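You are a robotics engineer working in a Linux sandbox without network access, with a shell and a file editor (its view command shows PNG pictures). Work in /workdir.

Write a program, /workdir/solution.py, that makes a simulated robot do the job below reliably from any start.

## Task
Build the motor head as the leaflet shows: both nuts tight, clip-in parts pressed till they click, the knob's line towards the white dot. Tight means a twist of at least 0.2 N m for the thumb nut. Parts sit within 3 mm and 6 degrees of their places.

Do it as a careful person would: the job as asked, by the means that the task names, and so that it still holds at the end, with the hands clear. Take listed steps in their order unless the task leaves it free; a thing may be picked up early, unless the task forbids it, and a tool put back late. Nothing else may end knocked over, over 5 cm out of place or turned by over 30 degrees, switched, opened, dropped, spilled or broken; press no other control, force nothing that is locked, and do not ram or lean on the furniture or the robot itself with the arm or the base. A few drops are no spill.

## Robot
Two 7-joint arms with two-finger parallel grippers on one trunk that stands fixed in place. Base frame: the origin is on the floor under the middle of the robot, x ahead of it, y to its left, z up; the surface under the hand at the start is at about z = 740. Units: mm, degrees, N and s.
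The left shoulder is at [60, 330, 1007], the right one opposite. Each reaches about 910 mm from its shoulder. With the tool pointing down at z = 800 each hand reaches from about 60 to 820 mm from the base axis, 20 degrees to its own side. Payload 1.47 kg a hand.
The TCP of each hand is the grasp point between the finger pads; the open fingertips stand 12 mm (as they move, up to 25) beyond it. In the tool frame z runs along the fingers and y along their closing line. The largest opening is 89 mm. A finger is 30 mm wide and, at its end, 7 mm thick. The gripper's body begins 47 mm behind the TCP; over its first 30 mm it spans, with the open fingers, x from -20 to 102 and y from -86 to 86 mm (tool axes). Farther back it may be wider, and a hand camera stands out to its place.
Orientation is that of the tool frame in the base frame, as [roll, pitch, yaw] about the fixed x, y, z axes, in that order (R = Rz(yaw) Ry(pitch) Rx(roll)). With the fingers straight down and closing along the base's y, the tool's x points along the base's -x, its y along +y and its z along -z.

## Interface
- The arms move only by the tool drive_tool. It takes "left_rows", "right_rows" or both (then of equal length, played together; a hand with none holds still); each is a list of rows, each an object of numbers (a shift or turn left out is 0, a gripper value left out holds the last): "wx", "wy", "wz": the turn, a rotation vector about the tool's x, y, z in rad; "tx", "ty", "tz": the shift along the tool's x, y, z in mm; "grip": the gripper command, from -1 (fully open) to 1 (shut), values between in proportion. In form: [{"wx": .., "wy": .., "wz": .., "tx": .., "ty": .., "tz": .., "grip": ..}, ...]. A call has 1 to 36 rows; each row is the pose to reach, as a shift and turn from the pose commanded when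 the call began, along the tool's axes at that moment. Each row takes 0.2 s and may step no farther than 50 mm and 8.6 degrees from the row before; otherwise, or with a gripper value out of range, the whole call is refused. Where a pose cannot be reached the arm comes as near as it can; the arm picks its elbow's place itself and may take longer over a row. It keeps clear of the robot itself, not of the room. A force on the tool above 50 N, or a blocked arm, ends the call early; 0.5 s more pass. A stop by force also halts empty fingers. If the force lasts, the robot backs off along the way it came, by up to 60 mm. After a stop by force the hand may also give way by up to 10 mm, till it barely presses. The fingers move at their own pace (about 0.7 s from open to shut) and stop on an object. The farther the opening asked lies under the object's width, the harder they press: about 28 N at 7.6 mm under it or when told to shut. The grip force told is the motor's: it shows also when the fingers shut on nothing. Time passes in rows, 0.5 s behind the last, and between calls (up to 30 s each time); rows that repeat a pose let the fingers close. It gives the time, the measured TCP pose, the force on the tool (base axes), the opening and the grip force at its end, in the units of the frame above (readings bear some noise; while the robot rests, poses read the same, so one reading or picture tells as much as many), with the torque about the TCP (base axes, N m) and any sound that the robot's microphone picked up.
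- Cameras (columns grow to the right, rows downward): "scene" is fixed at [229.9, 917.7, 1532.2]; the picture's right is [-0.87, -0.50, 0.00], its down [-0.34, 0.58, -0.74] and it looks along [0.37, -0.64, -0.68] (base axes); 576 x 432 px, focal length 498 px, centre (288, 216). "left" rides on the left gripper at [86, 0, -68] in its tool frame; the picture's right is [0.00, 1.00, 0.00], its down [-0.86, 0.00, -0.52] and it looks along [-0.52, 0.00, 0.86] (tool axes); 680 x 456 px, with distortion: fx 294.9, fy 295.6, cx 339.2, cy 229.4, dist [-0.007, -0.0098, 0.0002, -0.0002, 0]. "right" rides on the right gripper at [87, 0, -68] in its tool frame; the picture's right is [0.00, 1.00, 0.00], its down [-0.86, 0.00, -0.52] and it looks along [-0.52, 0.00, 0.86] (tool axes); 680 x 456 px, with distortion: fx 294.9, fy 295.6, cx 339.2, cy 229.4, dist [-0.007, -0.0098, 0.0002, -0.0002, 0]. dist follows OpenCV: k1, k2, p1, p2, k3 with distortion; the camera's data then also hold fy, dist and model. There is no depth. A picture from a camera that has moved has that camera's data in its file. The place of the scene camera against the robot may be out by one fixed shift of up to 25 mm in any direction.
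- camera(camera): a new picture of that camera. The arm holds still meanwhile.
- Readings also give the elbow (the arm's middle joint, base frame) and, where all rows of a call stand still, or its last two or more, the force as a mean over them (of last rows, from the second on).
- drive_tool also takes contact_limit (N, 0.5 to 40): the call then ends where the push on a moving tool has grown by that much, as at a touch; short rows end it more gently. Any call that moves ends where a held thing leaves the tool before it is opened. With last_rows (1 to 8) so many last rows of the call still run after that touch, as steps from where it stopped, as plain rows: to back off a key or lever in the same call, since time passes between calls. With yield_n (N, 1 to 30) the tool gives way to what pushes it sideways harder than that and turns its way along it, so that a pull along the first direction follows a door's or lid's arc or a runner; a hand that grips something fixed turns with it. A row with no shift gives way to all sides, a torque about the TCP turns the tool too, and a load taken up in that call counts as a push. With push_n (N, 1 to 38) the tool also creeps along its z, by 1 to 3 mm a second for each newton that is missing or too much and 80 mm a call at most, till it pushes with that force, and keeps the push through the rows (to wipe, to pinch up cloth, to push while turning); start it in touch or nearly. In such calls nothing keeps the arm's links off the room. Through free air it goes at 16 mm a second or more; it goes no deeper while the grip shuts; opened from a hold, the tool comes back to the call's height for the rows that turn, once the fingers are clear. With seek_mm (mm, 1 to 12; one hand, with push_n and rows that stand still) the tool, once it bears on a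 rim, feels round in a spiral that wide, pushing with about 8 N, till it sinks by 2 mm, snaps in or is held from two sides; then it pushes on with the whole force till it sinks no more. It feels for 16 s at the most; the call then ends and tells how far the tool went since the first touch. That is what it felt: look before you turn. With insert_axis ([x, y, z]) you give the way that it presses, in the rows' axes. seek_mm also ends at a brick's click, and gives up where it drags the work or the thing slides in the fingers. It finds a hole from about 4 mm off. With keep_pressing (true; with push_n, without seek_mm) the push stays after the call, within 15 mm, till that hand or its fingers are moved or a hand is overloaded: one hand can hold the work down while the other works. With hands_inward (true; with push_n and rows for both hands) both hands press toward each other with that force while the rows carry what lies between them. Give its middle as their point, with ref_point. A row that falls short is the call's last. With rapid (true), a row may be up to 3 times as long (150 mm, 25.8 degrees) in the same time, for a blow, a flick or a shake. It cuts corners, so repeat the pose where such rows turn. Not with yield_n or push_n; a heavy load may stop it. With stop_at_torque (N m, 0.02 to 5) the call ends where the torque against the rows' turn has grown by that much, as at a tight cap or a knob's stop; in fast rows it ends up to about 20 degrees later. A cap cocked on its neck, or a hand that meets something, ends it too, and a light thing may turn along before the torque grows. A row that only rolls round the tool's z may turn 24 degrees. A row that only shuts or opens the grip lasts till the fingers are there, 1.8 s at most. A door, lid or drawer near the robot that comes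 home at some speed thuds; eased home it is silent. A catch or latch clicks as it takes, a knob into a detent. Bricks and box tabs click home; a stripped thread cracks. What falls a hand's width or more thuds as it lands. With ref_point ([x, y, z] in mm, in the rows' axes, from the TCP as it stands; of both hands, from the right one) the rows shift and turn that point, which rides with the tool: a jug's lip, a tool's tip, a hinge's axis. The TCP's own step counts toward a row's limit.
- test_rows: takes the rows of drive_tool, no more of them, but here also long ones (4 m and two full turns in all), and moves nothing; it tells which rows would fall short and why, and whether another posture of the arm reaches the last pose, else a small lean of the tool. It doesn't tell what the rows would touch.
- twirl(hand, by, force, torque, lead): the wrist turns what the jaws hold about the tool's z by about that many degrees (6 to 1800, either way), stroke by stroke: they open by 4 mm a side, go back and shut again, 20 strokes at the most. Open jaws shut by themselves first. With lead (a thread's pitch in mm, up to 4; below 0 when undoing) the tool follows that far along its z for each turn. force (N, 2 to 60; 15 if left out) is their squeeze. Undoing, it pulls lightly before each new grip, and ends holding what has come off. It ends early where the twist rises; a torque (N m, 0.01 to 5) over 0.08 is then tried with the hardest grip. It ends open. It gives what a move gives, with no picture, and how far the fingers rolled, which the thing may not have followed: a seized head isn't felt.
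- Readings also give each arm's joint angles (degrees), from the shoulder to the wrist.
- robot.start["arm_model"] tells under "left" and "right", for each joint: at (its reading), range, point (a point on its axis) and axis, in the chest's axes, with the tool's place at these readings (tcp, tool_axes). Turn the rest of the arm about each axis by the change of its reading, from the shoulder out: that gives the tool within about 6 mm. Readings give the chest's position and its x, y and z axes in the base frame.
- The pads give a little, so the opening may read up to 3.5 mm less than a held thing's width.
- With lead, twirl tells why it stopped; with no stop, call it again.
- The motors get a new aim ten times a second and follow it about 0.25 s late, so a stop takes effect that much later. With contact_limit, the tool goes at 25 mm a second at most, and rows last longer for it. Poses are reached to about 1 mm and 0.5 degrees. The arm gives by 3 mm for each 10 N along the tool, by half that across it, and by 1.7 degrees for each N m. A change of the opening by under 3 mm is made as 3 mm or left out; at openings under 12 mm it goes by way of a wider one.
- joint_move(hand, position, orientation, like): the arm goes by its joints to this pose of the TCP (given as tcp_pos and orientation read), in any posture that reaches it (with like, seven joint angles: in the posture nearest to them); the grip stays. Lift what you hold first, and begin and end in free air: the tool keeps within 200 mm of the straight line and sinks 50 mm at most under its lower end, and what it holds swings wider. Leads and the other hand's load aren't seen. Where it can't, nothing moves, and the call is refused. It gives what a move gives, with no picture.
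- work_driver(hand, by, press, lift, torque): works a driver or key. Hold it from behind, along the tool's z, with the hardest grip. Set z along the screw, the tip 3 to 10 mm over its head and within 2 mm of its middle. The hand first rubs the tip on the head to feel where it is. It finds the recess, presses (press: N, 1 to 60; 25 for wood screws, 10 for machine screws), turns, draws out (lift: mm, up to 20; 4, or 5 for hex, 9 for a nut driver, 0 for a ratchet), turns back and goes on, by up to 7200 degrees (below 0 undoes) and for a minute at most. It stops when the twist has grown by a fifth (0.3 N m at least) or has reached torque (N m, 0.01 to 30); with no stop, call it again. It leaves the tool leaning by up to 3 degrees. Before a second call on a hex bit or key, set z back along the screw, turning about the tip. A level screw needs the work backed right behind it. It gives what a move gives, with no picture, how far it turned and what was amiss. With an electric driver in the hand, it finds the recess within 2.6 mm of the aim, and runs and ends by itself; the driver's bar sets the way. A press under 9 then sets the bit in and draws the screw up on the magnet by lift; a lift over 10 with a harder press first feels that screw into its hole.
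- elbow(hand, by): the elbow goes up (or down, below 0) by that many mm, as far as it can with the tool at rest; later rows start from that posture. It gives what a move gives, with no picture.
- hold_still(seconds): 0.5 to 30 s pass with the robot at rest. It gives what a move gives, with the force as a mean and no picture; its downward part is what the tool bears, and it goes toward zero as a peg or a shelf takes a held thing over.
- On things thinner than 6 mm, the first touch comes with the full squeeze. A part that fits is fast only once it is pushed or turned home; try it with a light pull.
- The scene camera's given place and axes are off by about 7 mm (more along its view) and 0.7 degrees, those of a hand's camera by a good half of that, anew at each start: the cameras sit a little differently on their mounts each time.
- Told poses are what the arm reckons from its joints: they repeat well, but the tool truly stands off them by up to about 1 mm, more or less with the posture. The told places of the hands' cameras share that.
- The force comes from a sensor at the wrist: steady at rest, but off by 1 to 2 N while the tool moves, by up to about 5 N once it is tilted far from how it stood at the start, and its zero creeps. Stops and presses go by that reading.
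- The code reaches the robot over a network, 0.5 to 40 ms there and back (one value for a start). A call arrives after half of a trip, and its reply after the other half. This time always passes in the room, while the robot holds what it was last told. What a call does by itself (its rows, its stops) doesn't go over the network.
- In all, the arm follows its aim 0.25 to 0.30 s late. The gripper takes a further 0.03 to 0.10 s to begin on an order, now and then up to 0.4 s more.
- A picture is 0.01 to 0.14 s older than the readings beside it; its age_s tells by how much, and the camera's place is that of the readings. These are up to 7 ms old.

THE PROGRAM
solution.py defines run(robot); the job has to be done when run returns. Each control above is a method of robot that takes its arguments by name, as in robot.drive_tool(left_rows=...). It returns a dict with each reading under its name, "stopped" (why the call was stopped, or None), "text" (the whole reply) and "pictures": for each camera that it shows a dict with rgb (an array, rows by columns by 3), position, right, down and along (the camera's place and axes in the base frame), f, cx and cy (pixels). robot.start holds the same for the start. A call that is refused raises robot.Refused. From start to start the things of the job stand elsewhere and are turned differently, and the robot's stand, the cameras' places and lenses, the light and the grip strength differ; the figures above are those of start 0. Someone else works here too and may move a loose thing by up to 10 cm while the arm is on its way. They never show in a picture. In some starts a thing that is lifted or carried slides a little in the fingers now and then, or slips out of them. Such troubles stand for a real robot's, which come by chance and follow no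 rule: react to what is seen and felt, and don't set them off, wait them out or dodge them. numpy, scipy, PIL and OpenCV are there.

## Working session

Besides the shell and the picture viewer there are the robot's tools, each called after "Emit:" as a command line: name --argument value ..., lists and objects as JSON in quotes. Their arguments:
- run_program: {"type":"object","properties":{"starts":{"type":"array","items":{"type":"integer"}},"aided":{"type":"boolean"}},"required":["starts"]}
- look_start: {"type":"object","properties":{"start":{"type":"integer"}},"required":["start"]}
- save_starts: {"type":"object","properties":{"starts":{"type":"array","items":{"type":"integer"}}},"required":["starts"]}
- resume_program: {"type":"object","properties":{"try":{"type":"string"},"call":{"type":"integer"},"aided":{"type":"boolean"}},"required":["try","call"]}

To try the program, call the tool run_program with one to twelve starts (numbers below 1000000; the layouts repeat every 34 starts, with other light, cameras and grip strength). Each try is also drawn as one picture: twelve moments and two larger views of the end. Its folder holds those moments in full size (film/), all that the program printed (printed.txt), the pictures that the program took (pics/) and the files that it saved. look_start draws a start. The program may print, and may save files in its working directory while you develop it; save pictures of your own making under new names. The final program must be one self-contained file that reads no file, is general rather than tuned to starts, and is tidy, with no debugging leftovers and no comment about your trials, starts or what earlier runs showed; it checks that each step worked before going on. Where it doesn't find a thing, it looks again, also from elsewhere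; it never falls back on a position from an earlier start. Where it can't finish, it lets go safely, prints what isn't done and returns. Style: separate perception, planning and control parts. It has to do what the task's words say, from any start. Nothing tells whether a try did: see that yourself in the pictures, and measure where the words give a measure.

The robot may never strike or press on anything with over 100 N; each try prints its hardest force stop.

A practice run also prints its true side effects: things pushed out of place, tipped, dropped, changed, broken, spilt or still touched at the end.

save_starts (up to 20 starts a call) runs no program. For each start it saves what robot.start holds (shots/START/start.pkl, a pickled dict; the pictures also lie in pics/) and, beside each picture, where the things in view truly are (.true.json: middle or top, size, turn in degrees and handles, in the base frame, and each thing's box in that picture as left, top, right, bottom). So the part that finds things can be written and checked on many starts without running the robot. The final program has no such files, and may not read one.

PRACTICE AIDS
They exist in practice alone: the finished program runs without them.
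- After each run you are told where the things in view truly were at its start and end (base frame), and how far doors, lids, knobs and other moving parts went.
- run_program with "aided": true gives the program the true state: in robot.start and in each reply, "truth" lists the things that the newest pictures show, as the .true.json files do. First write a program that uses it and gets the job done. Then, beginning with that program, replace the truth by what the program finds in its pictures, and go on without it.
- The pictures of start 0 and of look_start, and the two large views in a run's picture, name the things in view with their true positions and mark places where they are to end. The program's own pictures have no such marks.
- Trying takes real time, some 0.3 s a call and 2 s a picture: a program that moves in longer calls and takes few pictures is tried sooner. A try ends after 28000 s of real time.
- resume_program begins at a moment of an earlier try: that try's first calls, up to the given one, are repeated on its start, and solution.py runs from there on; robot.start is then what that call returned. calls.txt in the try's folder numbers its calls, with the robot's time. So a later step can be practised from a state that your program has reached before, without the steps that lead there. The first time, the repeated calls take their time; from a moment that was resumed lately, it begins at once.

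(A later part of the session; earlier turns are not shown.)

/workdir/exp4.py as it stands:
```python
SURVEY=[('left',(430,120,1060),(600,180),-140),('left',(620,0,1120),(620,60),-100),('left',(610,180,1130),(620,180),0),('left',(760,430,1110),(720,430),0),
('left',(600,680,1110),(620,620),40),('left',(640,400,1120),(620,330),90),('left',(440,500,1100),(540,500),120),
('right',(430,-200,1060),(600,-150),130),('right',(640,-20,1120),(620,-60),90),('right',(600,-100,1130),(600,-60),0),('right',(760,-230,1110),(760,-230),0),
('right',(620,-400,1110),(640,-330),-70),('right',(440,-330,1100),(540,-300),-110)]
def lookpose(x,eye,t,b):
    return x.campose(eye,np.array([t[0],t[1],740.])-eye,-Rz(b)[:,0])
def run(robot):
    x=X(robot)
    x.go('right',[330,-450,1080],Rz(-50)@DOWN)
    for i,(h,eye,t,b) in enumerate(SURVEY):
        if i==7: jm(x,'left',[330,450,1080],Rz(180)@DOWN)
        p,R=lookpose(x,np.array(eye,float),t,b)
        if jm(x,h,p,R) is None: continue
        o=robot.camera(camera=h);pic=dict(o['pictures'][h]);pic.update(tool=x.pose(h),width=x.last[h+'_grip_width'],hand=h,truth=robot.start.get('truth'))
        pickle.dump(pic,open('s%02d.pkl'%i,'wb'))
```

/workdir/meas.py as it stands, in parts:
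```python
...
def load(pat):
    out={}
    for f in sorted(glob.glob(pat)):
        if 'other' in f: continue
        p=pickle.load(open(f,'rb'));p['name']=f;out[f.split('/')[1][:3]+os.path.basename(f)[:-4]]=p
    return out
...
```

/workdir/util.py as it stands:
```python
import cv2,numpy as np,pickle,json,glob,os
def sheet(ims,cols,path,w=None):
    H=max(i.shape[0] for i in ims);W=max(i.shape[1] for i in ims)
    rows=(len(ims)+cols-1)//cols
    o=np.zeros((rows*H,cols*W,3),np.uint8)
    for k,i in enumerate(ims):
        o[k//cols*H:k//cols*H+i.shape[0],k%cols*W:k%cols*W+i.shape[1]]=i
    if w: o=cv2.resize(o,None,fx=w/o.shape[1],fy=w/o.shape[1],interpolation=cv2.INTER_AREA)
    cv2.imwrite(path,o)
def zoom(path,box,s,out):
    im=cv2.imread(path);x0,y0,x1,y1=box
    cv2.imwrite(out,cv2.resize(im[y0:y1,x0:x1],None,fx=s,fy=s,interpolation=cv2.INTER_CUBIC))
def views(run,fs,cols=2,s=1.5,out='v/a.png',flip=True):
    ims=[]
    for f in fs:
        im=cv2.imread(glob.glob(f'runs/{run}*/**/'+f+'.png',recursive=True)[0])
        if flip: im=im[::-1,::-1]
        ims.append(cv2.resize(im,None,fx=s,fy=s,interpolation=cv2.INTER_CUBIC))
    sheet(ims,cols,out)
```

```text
truly, at the end (base frame, mm): head deck middle [606.0, 180.0, 818.0], turned -90.0 degrees; motor gasket middle [665.0, -221.0, 745.0], turned -72.0 degrees; built motor middle [684.0, -70.0, 796.0], turned -82.0 degrees; motor mount middle [627.0, -334.0, 747.0], turned 92.0 degrees; exhaust filter middle [529.0, -104.0, 770.0], turned 178.0 degrees; head cover middle [705.0, 601.0, 814.0], turned -158.0 degrees; air filter pad middle [624.0, 389.0, 747.0], turned -125.0 degrees; silencer block middle [579.0, -210.0, 773.0], turned -2.0 degrees; silencer block middle [479.0, -182.0, 773.0], turned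 -89.0 degrees; cord post middle [561.0, 376.0, 749.0], turned -71.0 degrees; cord post middle [425.0, 421.0, 749.0], turned 126.0 degrees; speed board middle [785.0, -244.0, 748.0], turned 73.0 degrees; round capacitor middle [480.0, -33.0, 751.0], turned 33.0 degrees; square relay middle [494.0, -245.0, 751.0], turned -20.0 degrees; thumb nut middle [395.0, 244.0, 749.0], turned 145.0 degrees; thumb nut middle [538.0, -48.0, 749.0], turned 102.0 degrees
go right [ 330. -450. 1080.] err [-0.8  0.3  0. ] 0.14 None F [-0.1, 0.0, 0.4] w 88.7 [51.8, -60.4, -40.9, 126.6, -35.8, 103.4, -111.0]
jm left [502. 162. 988.] err [ 0.27 -0.05  0.23] None q [   4.   -6.   13.  122.   13.   57. -130.] dq [ 1.  0. -1. -0. -0.  0.  0.] t 4.0 0.83
jm left [ 627.   54. 1024.] err [-0.16 -0.4  -0.48] None q [ 13.  30.   7.  70.  19.  78. -84.] dq [-1.  0.  2. -0. -1. -0.  0.] t 5.8 0.93
jm left [ 574.  180. 1026.] err [0.08 0.4  0.24] None q [  4.  -9.  14. 129. -16.  30.  30.] dq [ 5.  0. -5. -0. -1.  0.  0.] t 8.9 1.42
jm left [ 710.  430. 1012.] err [ 0.16 -0.1  -0.12] None q [ -8.  18.  -2.  95.   7.  42. -14.] dq [ 0. -0. -0.  0.  0. -0. -0.] t 11.3 1.17
jm left [ 575.  639. 1011.] err [-0.6   0.69  0.62] None q [-25.   6.  -7. 114.   9.  32.   4.] dq [ 7.  0. -8. -0.  1.  0. -1.] t 12.5 0.63
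jm left [ 635.  343. 1026.] err [-0.15 -0.2   0.08] None q [  5.  24.   3.  77. -21.  85. 100.] dq [ 2. -0. -2.  1.  1. -1. -0.] t 16.0 1.68
jm left [ 486.  466. 1006.] err [ 0.29 -0.69 -0.36] None q [ -3.  -8.  -2. 123. -30.  67. 130.] dq [ 5. -0. -5.  0. -1.  0.  0.] t 18.5 1.18
jm left [ 330  450 1080] err [ 0.4 -0.8  0. ] None q [-24. -36.   0. 130.   0.  86. -24.] dq [-1.  0.  1. -0.  0.  0. -0.] t 22.3 1.8
jm right [ 500. -217.  977.] err [ 0.4  -0.13 -0.26] None q [  61.  -16.  -56.  132.   24.   50. -144.] dq [-1.  1.  1. -0.  1.  0. -1.] t 24.3 1.1
jm right [ 635.  -70. 1022.] err [ 0.76 -0.33 -0.11] None q [ 10.  27.   8.  76.  22.  73. -78.] dq [-1.  0.  1. -0. -1.  0.  0.] t 26.6 1.17
jm right [ 561.  -90. 1028.] err [-0.37  0.    0.04] None q [  5.  -5.  22. 124. -15.  31.  40.] dq [ 5.  0. -5.  0. -1.  0.  1.] t 29.7 1.71
jm right [ 721. -230. 1007.] err [ 0.73 -0.6  -0.13] None q [ 10.  18.  -0. 100.  -9.  32.  16.] dq [-0.  0.  0. -0. -0.  0. -0.] t 31.1 0.8
jm right [ 612. -345. 1015.] err [ 0.19 -0.68  0.48] None q [  3.   5.   3. 107. -24.  57.  88.] dq [ 2. -0. -2.  0.  1. -0. -0.] t 33.3 1.15
jm right [ 479. -285. 1008.] err [-0.32  0.4   0.08] None q [ 15.  -9.   4. 122. -25.  73. 140.] dq [-4. -0.  4. -0.  0. -0. -0.] t 35.1 1.0

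start 40: the program ran to its end; ended at 33 s after 28 calls; force stops 0; side effects: none; picture: runs/012_start40/film.png
truly, at the start (base frame, mm): head deck middle [638.0, 222.0, 818.0], turned -91.0 degrees; motor gasket middle [849.0, -140.0, 745.0], turned 79.0 degrees; built motor middle [692.0, -63.0, 796.0], turned -87.0 degrees; motor mount middle [683.0, -238.0, 747.0], turned -11.0 degrees; exhaust filter middle [562.0, -142.0, 770.0], turned -109.0 degrees; head cover middle [673.0, 591.0, 814.0], turned -171.0 degrees; air filter pad middle [446.0, 376.0, 747.0], turned 163.0 degrees; silencer block middle [524.0, -265.0, 773.0], turned 28.0 degrees; silencer block middle [496.0, -177.0, 773.0], turned -85.0 degrees; cord post middle [395.0, 244.0, 749.0], turned 80.0 degrees; cord post middle [552.0, -19.0, 749.0], turned 141.0 degrees; speed board middle [414.0, 27.0, 748.0], turned -70.0 degrees; round capacitor middle [502.0, -117.0, 751.0], turned 27.0 degrees; square relay middle [479.0, -28.0, 751.0], turned -99.0 degrees; thumb nut middle [419.0, 512.0, 749.0], turned 175.0 degrees; thumb nut middle [391.0, 182.0, 749.0], turned 33.0 degrees
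truly, at the end (base frame, mm): head deck middle [638.0, 222.0, 818.0], turned -91.0 degrees; motor gasket middle [849.0, -140.0, 745.0], turned 79.0 degrees; built motor middle [692.0, -63.0, 796.0], turned -87.0 degrees; motor mount middle [683.0, -238.0, 747.0], turned -11.0 degrees; exhaust filter middle [562.0, -142.0, 770.0], turned -109.0 degrees; head cover middle [673.0, 591.0, 814.0], turned -171.0 degrees; air filter pad middle [446.0, 376.0, 747.0], turned 163.0 degrees; silencer block middle [524.0, -265.0, 773.0], turned 28.0 degrees; silencer block middle [496.0, -177.0, 773.0], turned -85.0 degrees; cord post middle [395.0, 244.0, 749.0], turned 80.0 degrees; cord post middle [552.0, -19.0, 749.0], turned 141.0 degrees; speed board middle [414.0, 27.0, 748.0], turned -70.0 degrees; round capacitor middle [502.0, -117.0, 751.0], turned 27.0 degrees; square relay middle [479.0, -28.0, 751.0], turned -99.0 degrees; thumb nut middle [419.0, 512.0, 749.0], turned 175.0 degrees; thumb nut middle [391.0, 182.0, 749.0], turned 33.0 degrees
go right [ 330. -450. 1080.] err [-0.8 -0.3 -0.4] 0.24 None F [-0.3, 0.2, 0.1] w 88.7 [43.0, -54.6, -39.0, 127.6, -31.1, 98.4, -117.4]
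jm left [502. 162. 988.] err [-0.03  0.05 -0.27] None q [   4.   -6.   13.  122.   13.   57. -130.] dq [ 1.  0. -1. -0. -0.  0.  1.] t 3.9 2.2
jm left [ 627.   54. 1024.] err [ 0.44 -0.3  -0.68] None q [ 13.  30.   7.  70.  19.  78. -84.] dq [-1.  0.  1. -1. -1.  0.  0.] t 5.6 0.88
jm left [ 574.  180. 1026.] err [-0.02  0.4   0.04] None q [  4.  -9.  14. 129. -16.  30.  30.] dq [ 4.  0. -4. -0. -1.  0.  0.] t 8.6 1.44
jm left [ 710.  430. 1012.] err [ 0.36  0.4  -0.82] None q [ -8.  18.  -2.  95.   7.  42. -14.] dq [-1.  0.  1. -0.  0.  0. -0.] t 10.3 0.9
jm left [ 575.  639. 1011.] err [-0.9   0.79 -0.08] None q [-25.   6.  -7. 114.   9.  32.   4.] dq [ 7.  0. -7.  0.  2.  0. -1.] t 11.6 0.65
jm left [ 635.  343. 1026.] err [-0.05  0.1   0.18] None q [  5.  24.   3.  77. -21.  85. 100.] dq [ 2. -0. -3.  0.  1. -1. -1.] t 14.2 1.31
jm left [ 486.  466. 1006.] err [-0.61  0.41 -0.06] None q [ -3.  -8.  -2. 123. -30.  67. 130.] dq [ 6. -0. -5.  0. -1.  0.  1.] t 16.0 1.04
jm left [ 330  450 1080] err [0.1 0.1 0. ] None q [-24. -36.   0. 130.   0.  86. -24.] dq [-1. -0.  1.  0.  0. -0. -0.] t 19.7 1.84
jm right [ 500. -217.  977.] err [-0.4   0.37 -0.36] None q [  61.  -16.  -56.  132.   24.   50. -144.] dq [-1.  1.  0. -0.  1.  1. -1.] t 21.5 1.08
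jm right [ 635.  -70. 1022.] err [ 0.36  0.27 -0.21] None q [ 10.  27.   8.  76.  22.  73. -78.] dq [-1.  0.  1. -0. -1. -0.  1.] t 23.6 1.18
jm right [ 561.  -90. 1028.] err [ 0.13 -0.1   0.44] None q [  5.  -5.  22. 124. -15.  31.  40.] dq [ 5.  0. -5.  0. -1. -0.  0.] t 26.6 1.51
jm right [ 721. -230. 1007.] err [-0.37  0.4  -0.13] None q [ 10.  18.  -0. 100.  -9.  32.  16.] dq [-1. -0.  1.  0. -0.  0.  0.] t 28.6 0.97
jm right [ 612. -345. 1015.] err [-0.21  0.62  0.28] None q [  3.   5.   3. 107. -24.  57.  88.] dq [ 5. -0. -5. -0.  0.  0. -0.] t 30.9 1.18
jm right [ 479. -285. 1008.] err [-0.32 -0.    0.48] None q [ 15.  -9.   4. 122. -25.  73. 140.] dq [-2. -0.  1.  0.  0. -0. -0.] t 33.4 1.23

start 41: the program ran to its end; ended at 36 s after 28 calls; force stops 0; side effects: none; picture: runs/012_start41/film.png
truly, at the start (base frame, mm): head deck middle [627.0, 300.0, 818.0], turned -86.0 degrees; motor gasket middle [705.0, -120.0, 745.0], turned -90.0 degrees; built motor middle [689.0, 23.0, 796.0], turned -85.0 degrees; motor mount middle [748.0, -237.0, 747.0], turned 143.0 degrees; exhaust filter middle [604.0, -125.0, 770.0], turned 17.0 degrees; head cover middle [660.0, 685.0, 814.0], turned 95.0 degrees; air filter pad middle [440.0, 798.0, 747.0], turned -83.0 degrees; silencer block middle [513.0, -173.0, 773.0], turned 158.0 degrees; silencer block middle [518.0, -58.0, 773.0], turned -158.0 degrees; cord post middle [430.0, 364.0, 772.0], turned -90.0 degrees; cord post middle [469.0, 306.0, 749.0], turned -76.0 degrees; speed board middle [464.0, 100.0, 768.0], turned -99.0 degrees; round capacitor middle [839.0, -198.0, 751.0], turned 78.0 degrees; square relay middle [463.0, -18.0, 751.0], turned 10.0 degrees; thumb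 nut middle [409.0, 503.0, 749.0], turned 175.0 degrees; thumb nut middle [532.0, 60.0, 749.0], turned 178.0 degrees
truly, at the end (base frame, mm): head deck middle [627.0, 300.0, 818.0], turned -86.0 degrees; motor gasket middle [705.0, -120.0, 745.0], turned -90.0 degrees; built motor middle [689.0, 23.0, 796.0], turned -85.0 degrees; motor mount middle [748.0, -237.0, 747.0], turned 143.0 degrees; exhaust filter middle [604.0, -125.0, 770.0], turned 17.0 degrees; head cover middle [660.0, 685.0, 814.0], turned 95.0 degrees; air filter pad middle [440.0, 798.0, 747.0], turned -83.0 degrees; silencer block middle [513.0, -173.0, 773.0], turned 158.0 degrees; silencer block middle [518.0, -58.0, 773.0], turned -158.0 degrees; cord post middle [430.0, 364.0, 772.0], turned -90.0 degrees; cord post middle [469.0, 306.0, 749.0], turned -76.0 degrees; speed board middle [464.0, 100.0, 768.0], turned -99.0 degrees; round capacitor middle [839.0, -198.0, 751.0], turned 78.0 degrees; square relay middle [463.0, -18.0, 751.0], turned 10.0 degrees; thumb nut middle [409.0, 503.0, 749.0], turned 175.0 degrees; thumb nut middle [532.0, 60.0, 749.0], turned 178.0 degrees
go right [ 330. -450. 1080.] err [-0.9 -0.4 -0.5] 0.22 None F [-0.1, 0.2, 0.1] w 88.8 [1.0, -38.1, -17.3, 129.9, -10.4, 86.8, -142.1]
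jm left [502. 162. 988.] err [-0.43 -0.15 -0.17] None q [   4.   -6.   13.  122.   13.   57. -130.] dq [-0. -0.  0.  0.  0.  0. -0.] t 5.2 1.39
jm left [ 627.   54. 1024.] err [ 0.14  0.   -0.18] None q [ 13.  30.   7.  70.  19.  78. -84.] dq [-1.  0.  2. -0. -1. -0.  0.] t 7.0 0.96
jm left [ 574.  180. 1026.] err [0.28 0.2  0.04] None q [  4.  -9.  14. 129. -16.  30.  30.] dq [ 4.  0. -4. -0. -1.  0.  0.] t 10.1 1.63
jm left [ 710.  430. 1012.] err [-0.04 -0.9   0.08] None q [ -8.  18.  -2.  95.   7.  42. -14.] dq [-1. -0.  1.  0. -0. -0.  0.] t 12.6 1.34
jm left [ 575.  639. 1011.] err [-1.7   0.09  0.12] None q [-25.   6.  -7. 114.   9.  32.   4.] dq [ 6. -0. -6.  0.  1. -0. -1.] t 13.8 0.68
jm left [ 635.  343. 1026.] err [0.05 0.2  0.18] None q [  5.  24.   3.  77. -21.  85. 100.] dq [ 2. -0. -2.  0.  1. -1. -1.] t 17.3 1.7
jm left [ 486.  466. 1006.] err [-0.51  0.61 -0.06] None q [ -3.  -8.  -2. 123. -30.  67. 130.] dq [ 5. -0. -5.  0. -1.  0.  0.] t 19.1 1.06
jm left [ 330  450 1080] err [ 0.1 -0.4 -0.3] None q [-24. -36.   0. 130.   0.  86. -24.] dq [-1.  0.  1. -0.  0. -0. -0.] t 22.9 2.01
jm right [ 500. -217.  977.] err [-0.3   0.37  0.24] None q [  61.  -16.  -56.  132.   24.   50. -144.] dq [-1.  0.  1. -0.  1.  0. -0.] t 24.9 1.1
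jm right [ 635.  -70. 1022.] err [ 0.56  0.37 -0.21] None q [ 10.  27.   8.  76.  22.  73. -78.] dq [-1.  0.  1. -0. -0.  0.  0.] t 27.1 2.7
jm right [ 561.  -90. 1028.] err [-0.47  0.2   0.24] None q [  5.  -5.  22. 124. -15.  31.  40.] dq [ 4. -0. -4.  0. -0.  0.  0.] t 30.2 1.47
jm right [ 721. -230. 1007.] err [-0.17 -0.8  -0.63] None q [ 10.  18.  -0. 100.  -9.  32.  16.] dq [-0.  0.  0. -0.  0.  0. -0.] t 31.7 0.78
jm right [ 612. -345. 1015.] err [ 0.09  0.32 -0.02] None q [  3.   5.   3. 107. -24.  57.  88.] dq [ 5.  0. -5. -0.  0. -0. -0.] t 33.9 1.16
jm right [ 479. -285. 1008.] err [-0.52  0.5   0.38] None q [ 15.  -9.   4. 122. -25.  73. 140.] dq [-2. -0.  1.  0.  0. -0. -0.] t 35.8 0.91

start 42: the program ran to its end; ended at 33 s after 28 calls; force stops 0; side effects: none; picture: runs/012_start42/film.png
truly, at the start (base frame, mm): head deck middle [604.0, 176.0, 818.0], turned -90.0 degrees; motor gasket middle [809.0, -272.0, 745.0], turned 158.0 degrees; built motor middle [700.0, -75.0, 796.0], turned -82.0 degrees; motor mount middle [542.0, -50.0, 747.0], turned -153.0 degrees; exhaust filter middle [579.0, -315.0, 770.0], turned -88.0 degrees; head cover middle [648.0, 573.0, 814.0], turned -165.0 degrees; air filter pad middle [428.0, 537.0, 747.0], turned -132.0 degrees; silencer block middle [544.0, -227.0, 773.0], turned 114.0 degrees; silencer block middle [496.0, -300.0, 773.0], turned 72.0 degrees; cord post middle [415.0, 393.0, 749.0], turned 93.0 degrees; cord post middle [460.0, 407.0, 749.0], turned 98.0 degrees; speed board middle [433.0, -195.0, 748.0], turned -174.0 degrees; round capacitor middle [614.0, -197.0, 751.0], turned 7.0 degrees; square relay middle [489.0, -131.0, 751.0], turned 74.0 degrees; thumb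 nut middle [598.0, 374.0, 749.0], turned 154.0 degrees; thumb nut middle [549.0, -163.0, 749.0], turned -97.0 degrees
truly, at the end (base frame, mm): head deck middle [604.0, 176.0, 818.0], turned -90.0 degrees; motor gasket middle [809.0, -272.0, 745.0], turned 158.0 degrees; built motor middle [700.0, -75.0, 796.0], turned -82.0 degrees; motor mount middle [542.0, -50.0, 747.0], turned -153.0 degrees; exhaust filter middle [579.0, -315.0, 770.0], turned -88.0 degrees; head cover middle [648.0, 573.0, 814.0], turned -165.0 degrees; air filter pad middle [428.0, 537.0, 747.0], turned -132.0 degrees; silencer block middle [544.0, -227.0, 773.0], turned 114.0 degrees; silencer block middle [496.0, -300.0, 773.0], turned 72.0 degrees; cord post middle [415.0, 393.0, 749.0], turned 93.0 degrees; cord post middle [460.0, 407.0, 749.0], turned 98.0 degrees; speed board middle [433.0, -195.0, 748.0], turned -174.0 degrees; round capacitor middle [614.0, -197.0, 751.0], turned 7.0 degrees; square relay middle [489.0, -131.0, 751.0], turned 74.0 degrees; thumb nut middle [598.0, 374.0, 749.0], turned 154.0 degrees; thumb nut middle [549.0, -163.0, 749.0], turned -97.0 degrees
go right [ 330. -450. 1080.] err [-0.6 -0.2  0.1] 0.32 None F [0.3, 0.0, -0.4] w 88.7 [44.3, -55.5, -39.4, 127.5, -31.7, 99.0, -116.3]
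jm left [502. 162. 988.] err [ 0.37  0.45 -0.77] None q [   4.   -6.   13.  122.   13.   57. -130.] dq [ 2.  0. -2. -0. -1.  0.  0.] t 3.9 0.89
jm left [ 627.   54. 1024.] err [-0.36  0.1  -0.28] None q [ 13.  30.   7.  70.  19.  78. -84.] dq [-3.  1.  4. -1. -2.  0.  1.] t 5.7 0.99
jm left [ 574.  180. 1026.] err [-0.12  0.1  -0.36] None q [  4.  -9.  14. 129. -16.  30.  30.] dq [ 4.  0. -4.  0. -1.  0.  1.] t 8.7 1.62
jm left [ 710.  430. 1012.] err [-0.14  0.5   0.08] None q [ -8.  18.  -2.  95.   7.  42. -14.] dq [-0. -0.  0.  0.  0. -0.  0.] t 10.6 0.97
jm left [ 575.  639. 1011.] err [-1.3   1.19 -0.48] None q [-25.   6.  -7. 114.   9.  32.   4.] dq [ 7.  0. -7.  0.  2.  0. -2.] t 11.7 0.62
jm left [ 635.  343. 1026.] err [-0.35  0.2  -0.32] None q [  5.  24.   3.  77. -21.  85. 100.] dq [ 1. -0. -1.  0.  0. -0. -0.] t 14.4 1.46
jm left [ 486.  466. 1006.] err [-0.51  0.21  0.14] None q [ -3.  -8.  -2. 123. -30.  67. 130.] dq [ 4. -0. -4.  0. -1.  0.  0.] t 16.1 0.94
jm left [ 330  450 1080] err [-0.6 -0.1 -0.5] None q [-24. -36.   0. 130.   0.  86. -24.] dq [-1. -0.  1.  0.  0. -0. -0.] t 20.0 1.89
jm right [ 500. -217.  977.] err [-0.1   0.47 -0.06] None q [  61.  -16.  -56.  132.   24.   50. -144.] dq [-1.  1.  1. -0.  1.  1. -0.] t 21.8 1.36
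jm right [ 635.  -70. 1022.] err [ 0.46 -0.03  0.29] None q [ 10.  27.   8.  76.  22.  73. -78.] dq [-0.  0.  1. -1. -0.  0.  0.] t 24.0 1.25
jm right [ 561.  -90. 1028.] err [-0.87 -0.1  -0.26] None q [  5.  -5.  22. 124. -15.  31.  40.] dq [ 4. -0. -4.  0. -0. -0.  0.] t 27.1 1.52
jm right [ 721. -230. 1007.] err [ 0.23  0.2  -0.53] None q [ 10.  18.  -0. 100.  -9.  32.  16.] dq [ 0.  0. -0. -0.  0.  1. -1.] t 28.4 2.19
jm right [ 612. -345. 1015.] err [-0.11  0.12  0.08] None q [  3.   5.   3. 107. -24.  57.  88.] dq [ 6. -0. -6.  0.  1. -0. -0.] t 30.6 1.12
jm right [ 479. -285. 1008.] err [-0.32  0.3   0.18] None q [ 15.  -9.   4. 122. -25.  73. 140.] dq [-0. -0.  0.  0. -0. -0.  0.] t 32.5 0.93

start 43: the program ran to its end; ended at 34 s after 28 calls; force stops 0; side effects: none; picture: runs/012_start43/film.png
truly, at the start (base frame, mm): head deck middle [616.0, 291.0, 818.0], turned -86.0 degrees; motor gasket middle [882.0, -132.0, 745.0], turned -10.0 degrees; built motor middle [697.0, 22.0, 796.0], turned -84.0 degrees; motor mount middle [719.0, -100.0, 747.0], turned -104.0 degrees; exhaust filter middle [589.0, -34.0, 770.0], turned -105.0 degrees; head cover middle [702.0, 730.0, 814.0], turned -173.0 degrees; air filter pad middle [411.0, 545.0, 747.0], turned -101.0 degrees; silencer block middle [416.0, -183.0, 773.0], turned -33.0 degrees; silencer block middle [488.0, -217.0, 773.0], turned 27.0 degrees; cord post middle [388.0, 215.0, 749.0], turned 102.0 degrees; cord post middle [437.0, 113.0, 749.0], turned 27.0 degrees; speed board middle [722.0, -194.0, 748.0], turned -86.0 degrees; round capacitor middle [533.0, 82.0, 751.0], turned 19.0 degrees; square relay middle [500.0, -45.0, 751.0], turned -86.0 degrees; thumb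 nut middle [475.0, 536.0, 749.0], turned -149.0 degrees; thumb nut middle [400.0, 431.0, 749.0], turned -36.0 degrees
truly, at the end (base frame, mm): head deck middle [616.0, 291.0, 818.0], turned -86.0 degrees; motor gasket middle [882.0, -132.0, 745.0], turned -10.0 degrees; built motor middle [697.0, 22.0, 796.0], turned -84.0 degrees; motor mount middle [719.0, -100.0, 747.0], turned -104.0 degrees; exhaust filter middle [589.0, -34.0, 770.0], turned -105.0 degrees; head cover middle [702.0, 730.0, 814.0], turned -173.0 degrees; air filter pad middle [411.0, 545.0, 747.0], turned -101.0 degrees; silencer block middle [416.0, -183.0, 773.0], turned -33.0 degrees; silencer block middle [488.0, -217.0, 773.0], turned 27.0 degrees; cord post middle [388.0, 215.0, 749.0], turned 102.0 degrees; cord post middle [437.0, 113.0, 749.0], turned 27.0 degrees; speed board middle [722.0, -194.0, 748.0], turned -86.0 degrees; round capacitor middle [533.0, 82.0, 751.0], turned 19.0 degrees; square relay middle [500.0, -45.0, 751.0], turned -86.0 degrees; thumb nut middle [475.0, 536.0, 749.0], turned -149.0 degrees; thumb nut middle [400.0, 431.0, 749.0], turned -36.0 degrees
go right [ 330. -450. 1080.] err [ 0.  -0.1 -0.2] 0.14 None F [0.1, 0.0, 0.0] w 88.7 [16.6, -41.8, -26.8, 129.3, -17.6, 89.3, -133.8]
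jm left [502. 162. 988.] err [ 0.27  0.15 -0.27] None q [   4.   -6.   13.  122.   13.   57. -130.] dq [ 2.  0. -2. -0. -0.  0.  0.] t 4.1 0.7
jm left [ 627.   54. 1024.] err [ 0.24  0.2  -0.28] None q [ 13.  30.   7.  70.  19.  78. -84.] dq [-1.  0.  1.  0. -0. -0.  0.] t 5.8 0.93
jm left [ 574.  180. 1026.] err [ 0.58  0.2  -0.26] None q [  4.  -9.  14. 129. -16.  30.  30.] dq [ 3.  0. -3. -0. -1.  0.  0.] t 8.8 1.44
jm left [ 710.  430. 1012.] err [ 0.16 -1.4   0.28] None q [ -8.  18.  -2.  95.   7.  42. -14.] dq [-1. -0.  1.  0. -1. -0.  0.] t 11.2 1.18
jm left [ 575.  639. 1011.] err [-0.9  -0.61  0.12] None q [-25.   6.  -7. 114.   9.  32.   4.] dq [ 6. -0. -6.  0.  1. -0. -1.] t 12.4 0.66
jm left [ 635.  343. 1026.] err [ 0.25 -0.6   0.08] None q [  5.  24.   3.  77. -21.  85. 100.] dq [ 3. -0. -4.  0.  2. -0. -1.] t 15.0 1.17
jm left [ 486.  466. 1006.] err [ 0.59 -0.19  0.24] None q [ -3.  -8.  -2. 123. -30.  67. 130.] dq [ 2.  0. -2. -0. -0.  0.  0.] t 17.4 1.06
jm left [ 330  450 1080] err [ 0.3  0.1 -0.2] None q [-24. -36.   0. 130.   0.  86. -24.] dq [-1.  0.  1. -0.  0.  0. -0.] t 21.2 1.78
jm right [ 500. -217.  977.] err [ 0.1  -0.03 -0.26] None q [  61.  -16.  -56.  132.   24.   50. -144.] dq [-1.  1.  1. -0.  1.  1. -0.] t 22.7 0.93
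jm right [ 635.  -70. 1022.] err [-0.04  0.07 -0.31] None q [ 10.  27.   8.  76.  22.  73. -78.] dq [-1.  0.  1. -0. -1.  0.  1.] t 24.8 1.16
jm right [ 561.  -90. 1028.] err [-0.17  0.1   0.04] None q [  5.  -5.  22. 124. -15.  31.  40.] dq [ 3.  0. -3. -0. -0.  0.  0.] t 27.8 1.59
jm right [ 721. -230. 1007.] err [-0.07  0.1  -0.13] None q [ 10.  18.  -0. 100.  -9.  32.  16.] dq [-1. -0.  1. -0.  0.  0. -0.] t 29.8 0.95
jm right [ 612. -345. 1015.] err [0.09 0.12 0.08] None q [  3.   5.   3. 107. -24.  57.  88.] dq [ 7.  0. -7. -0.  1. -0. -1.] t 32.7 1.44
jm right [ 479. -285. 1008.] err [-0.32  0.2  -0.22] None q [ 15.  -9.   4. 122. -25.  73. 140.] dq [ 1. -0. -1.  0. -0. -0. -0.] t 34.4 0.97

start 44: the program ran to its end; ended at 35 s after 28 calls; force stops 0; side effects: none; picture: runs/012_start44/film.png
truly, at the start (base frame, mm): head deck middle [613.0, 307.0, 818.0], turned -88.0 degrees; motor gasket middle [862.0, -46.0, 745.0], turned 21.0 degrees; built motor middle [700.0, 25.0, 796.0], turned -82.0 degrees; motor mount middle [633.0, -109.0, 747.0], turned 82.0 degrees; exhaust filter middle [527.0, -76.0, 770.0], turned 172.0 degrees; head cover middle [664.0, 678.0, 814.0], turned 5.0 degrees; air filter pad middle [427.0, 540.0, 747.0], turned -32.0 degrees; silencer block middle [548.0, -197.0, 773.0], turned 11.0 degrees; silencer block middle [703.0, -185.0, 773.0], turned -122.0 degrees; cord post middle [394.0, 258.0, 749.0], turned 75.0 degrees; cord post middle [394.0, 355.0, 749.0], turned 98.0 degrees; speed board middle [555.0, 1.0, 748.0], turned -45.0 degrees; round capacitor middle [464.0, -194.0, 751.0], turned -73.0 degrees; square relay middle [394.0, -9.0, 751.0], turned -83.0 degrees; thumb nut middle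 [428.0, 448.0, 749.0], turned 70.0 degrees; thumb nut middle [436.0, 118.0, 749.0], turned -106.0 degrees
truly, at the end (base frame, mm): head deck middle [613.0, 307.0, 818.0], turned -88.0 degrees; motor gasket middle [862.0, -46.0, 745.0], turned 21.0 degrees; built motor middle [700.0, 25.0, 796.0], turned -82.0 degrees; motor mount middle [633.0, -109.0, 747.0], turned 82.0 degrees; exhaust filter middle [527.0, -76.0, 770.0], turned 172.0 degrees; head cover middle [664.0, 678.0, 814.0], turned 5.0 degrees; air filter pad middle [427.0, 540.0, 747.0], turned -32.0 degrees; silencer block middle [548.0, -197.0, 773.0], turned 11.0 degrees; silencer block middle [703.0, -185.0, 773.0], turned -122.0 degrees; cord post middle [394.0, 258.0, 749.0], turned 75.0 degrees; cord post middle [394.0, 355.0, 749.0], turned 98.0 degrees; speed board middle [555.0, 1.0, 748.0], turned -45.0 degrees; round capacitor middle [464.0, -194.0, 751.0], turned -73.0 degrees; square relay middle [394.0, -9.0, 751.0], turned -83.0 degrees; thumb nut middle [428.0, 448.0, 749.0], turned 70.0 degrees; thumb nut middle [436.0, 118.0, 749.0], turned -106.0 degrees
go right [ 330. -450. 1080.] err [-0.2 -0.8  0.4] 0.2 None F [0.2, -0.1, -0.4] w 88.8 [23.0, -44.2, -30.5, 128.9, -20.6, 90.8, -130.3]
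jm left [502. 162. 988.] err [ 0.37 -0.45 -0.17] None q [   4.   -6.   13.  122.   13.   57. -130.] dq [ 1.  0. -1. -0. -0.  0.  0.] t 4.8 1.13
jm left [ 627.   54. 1024.] err [ 0.24 -0.1  -0.48] None q [ 13.  30.   7.  70.  19.  78. -84.] dq [-1.  0.  1. -0. -1. -0.  0.] t 6.6 2.1
jm left [ 574.  180. 1026.] err [-0.52  0.3  -0.66] None q [  4.  -9.  14. 129. -16.  30.  30.] dq [ 3.  0. -3.  0. -1.  0.  1.] t 9.6 1.59
jm left [ 710.  430. 1012.] err [-0.04  0.3  -0.42] None q [ -8.  18.  -2.  95.   7.  42. -14.] dq [-1. -0.  1.  0. -0. -1.  0.] t 11.3 0.9
jm left [ 575.  639. 1011.] err [-0.9   1.29  0.62] None q [-25.   6.  -7. 114.   9.  32.   4.] dq [ 6.  0. -6. -0.  1.  0. -0.] t 12.6 0.69
jm left [ 635.  343. 1026.] err [-0.05  0.1  -0.32] None q [  5.  24.   3.  77. -21.  85. 100.] dq [ 2. -0. -3.  0.  1. -0. -1.] t 15.2 1.46
jm left [ 486.  466. 1006.] err [ 0.29 -0.39 -0.16] None q [ -3.  -8.  -2. 123. -30.  67. 130.] dq [ 5.  0. -5. -0. -1.  0.  1.] t 17.6 1.26
jm left [ 330  450 1080] err [ 1.  -0.6 -0.5] None q [-24. -36.   0. 130.   0.  86. -24.] dq [-1.  0.  1. -0.  1. -0. -0.] t 21.4 2.17
jm right [ 500. -217.  977.] err [ 0.2   0.27 -0.06] None q [  61.  -16.  -56.  132.   24.   50. -144.] dq [ 0.  0. -0. -0.  0.  0. -0.] t 23.2 1.05
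jm right [ 635.  -70. 1022.] err [-0.14 -0.13 -0.71] None q [ 10.  27.   8.  76.  22.  73. -78.] dq [-1.  0.  1.  0. -1. -0.  0.] t 25.2 1.2
jm right [ 561.  -90. 1028.] err [-0.17  0.7   0.44] None q [  5.  -5.  22. 124. -15.  31.  40.] dq [ 4.  0. -4. -0. -1.  0.  0.] t 28.3 1.63
jm right [ 721. -230. 1007.] err [-0.37  1.3   1.17] None q [ 10.  18.  -0. 100.  -9.  32.  16.] dq [ 0. -0. -0.  0. -0.  0.  0.] t 30.3 0.98
jm right [ 612. -345. 1015.] err [ 0.69  0.52 -0.12] None q [  3.   5.   3. 107. -24.  57.  88.] dq [ 4.  0. -4. -0.  1.  0. -0.] t 33.2 1.41
jm right [ 479. -285. 1008.] err [-0.12  0.5  -0.42] None q [ 15.  -9.   4. 122. -25.  73. 140.] dq [-2. -0.  2.  0.  0. -0. -0.] t 35.0 0.95

start 45: the program ran to its end; ended at 33 s after 28 calls; force stops 0; side effects: none; picture: runs/012_start45/film.png
truly, at the start (base frame, mm): head deck middle [606.0, 130.0, 818.0], turned -90.0 degrees; motor gasket middle [698.0, -269.0, 745.0], turned -96.0 degrees; built motor middle [700.0, -125.0, 796.0], turned -82.0 degrees; motor mount middle [689.0, -398.0, 747.0], turned 127.0 degrees; exhaust filter middle [817.0, -233.0, 770.0], turned 52.0 degrees; head cover middle [681.0, 542.0, 814.0], turned -11.0 degrees; air filter pad middle [423.0, 282.0, 747.0], turned 58.0 degrees; silencer block middle [563.0, -241.0, 773.0], turned -157.0 degrees; silencer block middle [597.0, -371.0, 773.0], turned -94.0 degrees; cord post middle [509.0, 361.0, 749.0], turned 157.0 degrees; cord post middle [735.0, 351.0, 749.0], turned 20.0 degrees; speed board middle [579.0, -119.0, 748.0], turned -159.0 degrees; round capacitor middle [394.0, -165.0, 751.0], turned 26.0 degrees; square relay middle [520.0, -132.0, 755.0], turned -90.0 degrees; thumb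 nut middle [410.0, 446.0, 749.0], turned 32.0 degrees; thumb nut middle [470.0, -92.0, 749.0], turned 143.0 degrees
truly, at the end (base frame, mm): head deck middle [606.0, 130.0, 818.0], turned -90.0 degrees; motor gasket middle [698.0, -269.0, 745.0], turned -96.0 degrees; built motor middle [700.0, -125.0, 796.0], turned -82.0 degrees; motor mount middle [689.0, -398.0, 747.0], turned 127.0 degrees; exhaust filter middle [817.0, -233.0, 770.0], turned 52.0 degrees; head cover middle [681.0, 542.0, 814.0], turned -11.0 degrees; air filter pad middle [423.0, 282.0, 747.0], turned 58.0 degrees; silencer block middle [563.0, -241.0, 773.0], turned -157.0 degrees; silencer block middle [597.0, -371.0, 773.0], turned -94.0 degrees; cord post middle [509.0, 361.0, 749.0], turned 157.0 degrees; cord post middle [735.0, 351.0, 749.0], turned 20.0 degrees; speed board middle [579.0, -119.0, 748.0], turned -159.0 degrees; round capacitor middle [394.0, -165.0, 751.0], turned 26.0 degrees; square relay middle [520.0, -132.0, 755.0], turned -90.0 degrees; thumb nut middle [410.0, 446.0, 749.0], turned 32.0 degrees; thumb nut middle [470.0, -92.0, 749.0], turned 143.0 degrees
go right [ 330. -450. 1080.] err [-0.2 -0.2 -0.1] 0.28 None F [0.0, 0.1, -0.2] w 88.8 [44.5, -55.2, -39.5, 127.3, -31.8, 99.2, -116.2]
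jm left [502. 162. 988.] err [ 0.37 -0.35 -0.17] None q [   4.   -6.   13.  122.   13.   57. -130.] dq [ 2.  0. -2. -0. -0.  0.  0.] t 3.7 0.83
jm left [ 627.   54. 1024.] err [-0.16 -0.1   0.02] None q [ 13.  30.   7.  70.  19.  78. -84.] dq [-3.  0.  4.  0. -2. -1.  1.] t 5.5 0.93
jm left [ 574.  180. 1026.] err [-0.12 -0.1   0.44] None q [  4.  -9.  14. 129. -16.  30.  30.] dq [ 3.  0. -3. -0. -1.  0.  0.] t 8.5 1.45
jm left [ 710.  430. 1012.] err [ 0.16  0.1  -0.02] None q [ -8.  18.  -2.  95.   7.  42. -14.] dq [-2. -0.  2.  0. -0. -0.  0.] t 10.1 0.83
jm left [ 575.  639. 1011.] err [-1.1   1.49  0.52] None q [-25.   6.  -7. 114.   9.  32.   4.] dq [ 6.  0. -6. -0.  1.  0. -1.] t 11.4 0.6
jm left [ 635.  343. 1026.] err [-0.25 -0.4  -0.02] None q [  5.  24.   3.  77. -21.  85. 100.] dq [ 2. -0. -3.  1.  1. -1. -1.] t 14.1 1.27
jm left [ 486.  466. 1006.] err [-0.41  0.21  0.24] None q [ -3.  -8.  -2. 123. -30.  67. 130.] dq [ 6. -0. -6. -0. -1.  0.  1.] t 15.8 0.82
jm left [ 330  450 1080] err [-0.2 -0.5  0. ] None q [-24. -36.   0. 130.   0.  86. -24.] dq [ 1. -0. -1.  0. -0. -0.  0.] t 19.6 1.79
jm right [ 500. -217.  977.] err [-0.1   0.57  0.14] None q [  61.  -16.  -56.  132.   24.   50. -144.] dq [-1.  1.  1. -0.  1.  1. -1.] t 21.4 1.23
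jm right [ 635.  -70. 1022.] err [ 0.26  0.37 -0.51] None q [ 10.  27.   8.  76.  22.  73. -78.] dq [-1.  0.  1. -0. -1.  0.  0.] t 23.5 1.21
jm right [ 561.  -90. 1028.] err [-0.07  0.1  -0.46] None q [  5.  -5.  22. 124. -15.  31.  40.] dq [ 5.  0. -5. -0. -0.  0.  0.] t 26.6 1.48
jm right [ 721. -230. 1007.] err [-0.67  0.7   0.27] None q [ 10.  18.  -0. 100.  -9.  32.  16.] dq [-0. -0.  0.  0.  0.  0. -0.] t 28.6 1.04
jm right [ 612. -345. 1015.] err [-0.41  0.32  0.48] None q [  3.   5.   3. 107. -24.  57.  88.] dq [ 3. -0. -3.  0.  1. -0. -1.] t 31.6 1.42
jm right [ 479. -285. 1008.] err [-0.62 -0.3  -0.22] None q [ 15.  -9.   4. 122. -25.  73. 140.] dq [-3. -0.  2.  0.  0. -0. -0.] t 33.4 1.2
```

```bash
cd /workdir
rm -f v/*.png; python - <<'E'
from util import *
ims=[pickle.load(open(f,'rb'))['rgb'][...,::-1] for f in sorted(glob.glob('runs/012_start35/s*.pkl'))]
sheet(ims[:6]+ims[7:],3,'v/a.png',w=1800)
E
```

```text
(no output)
```

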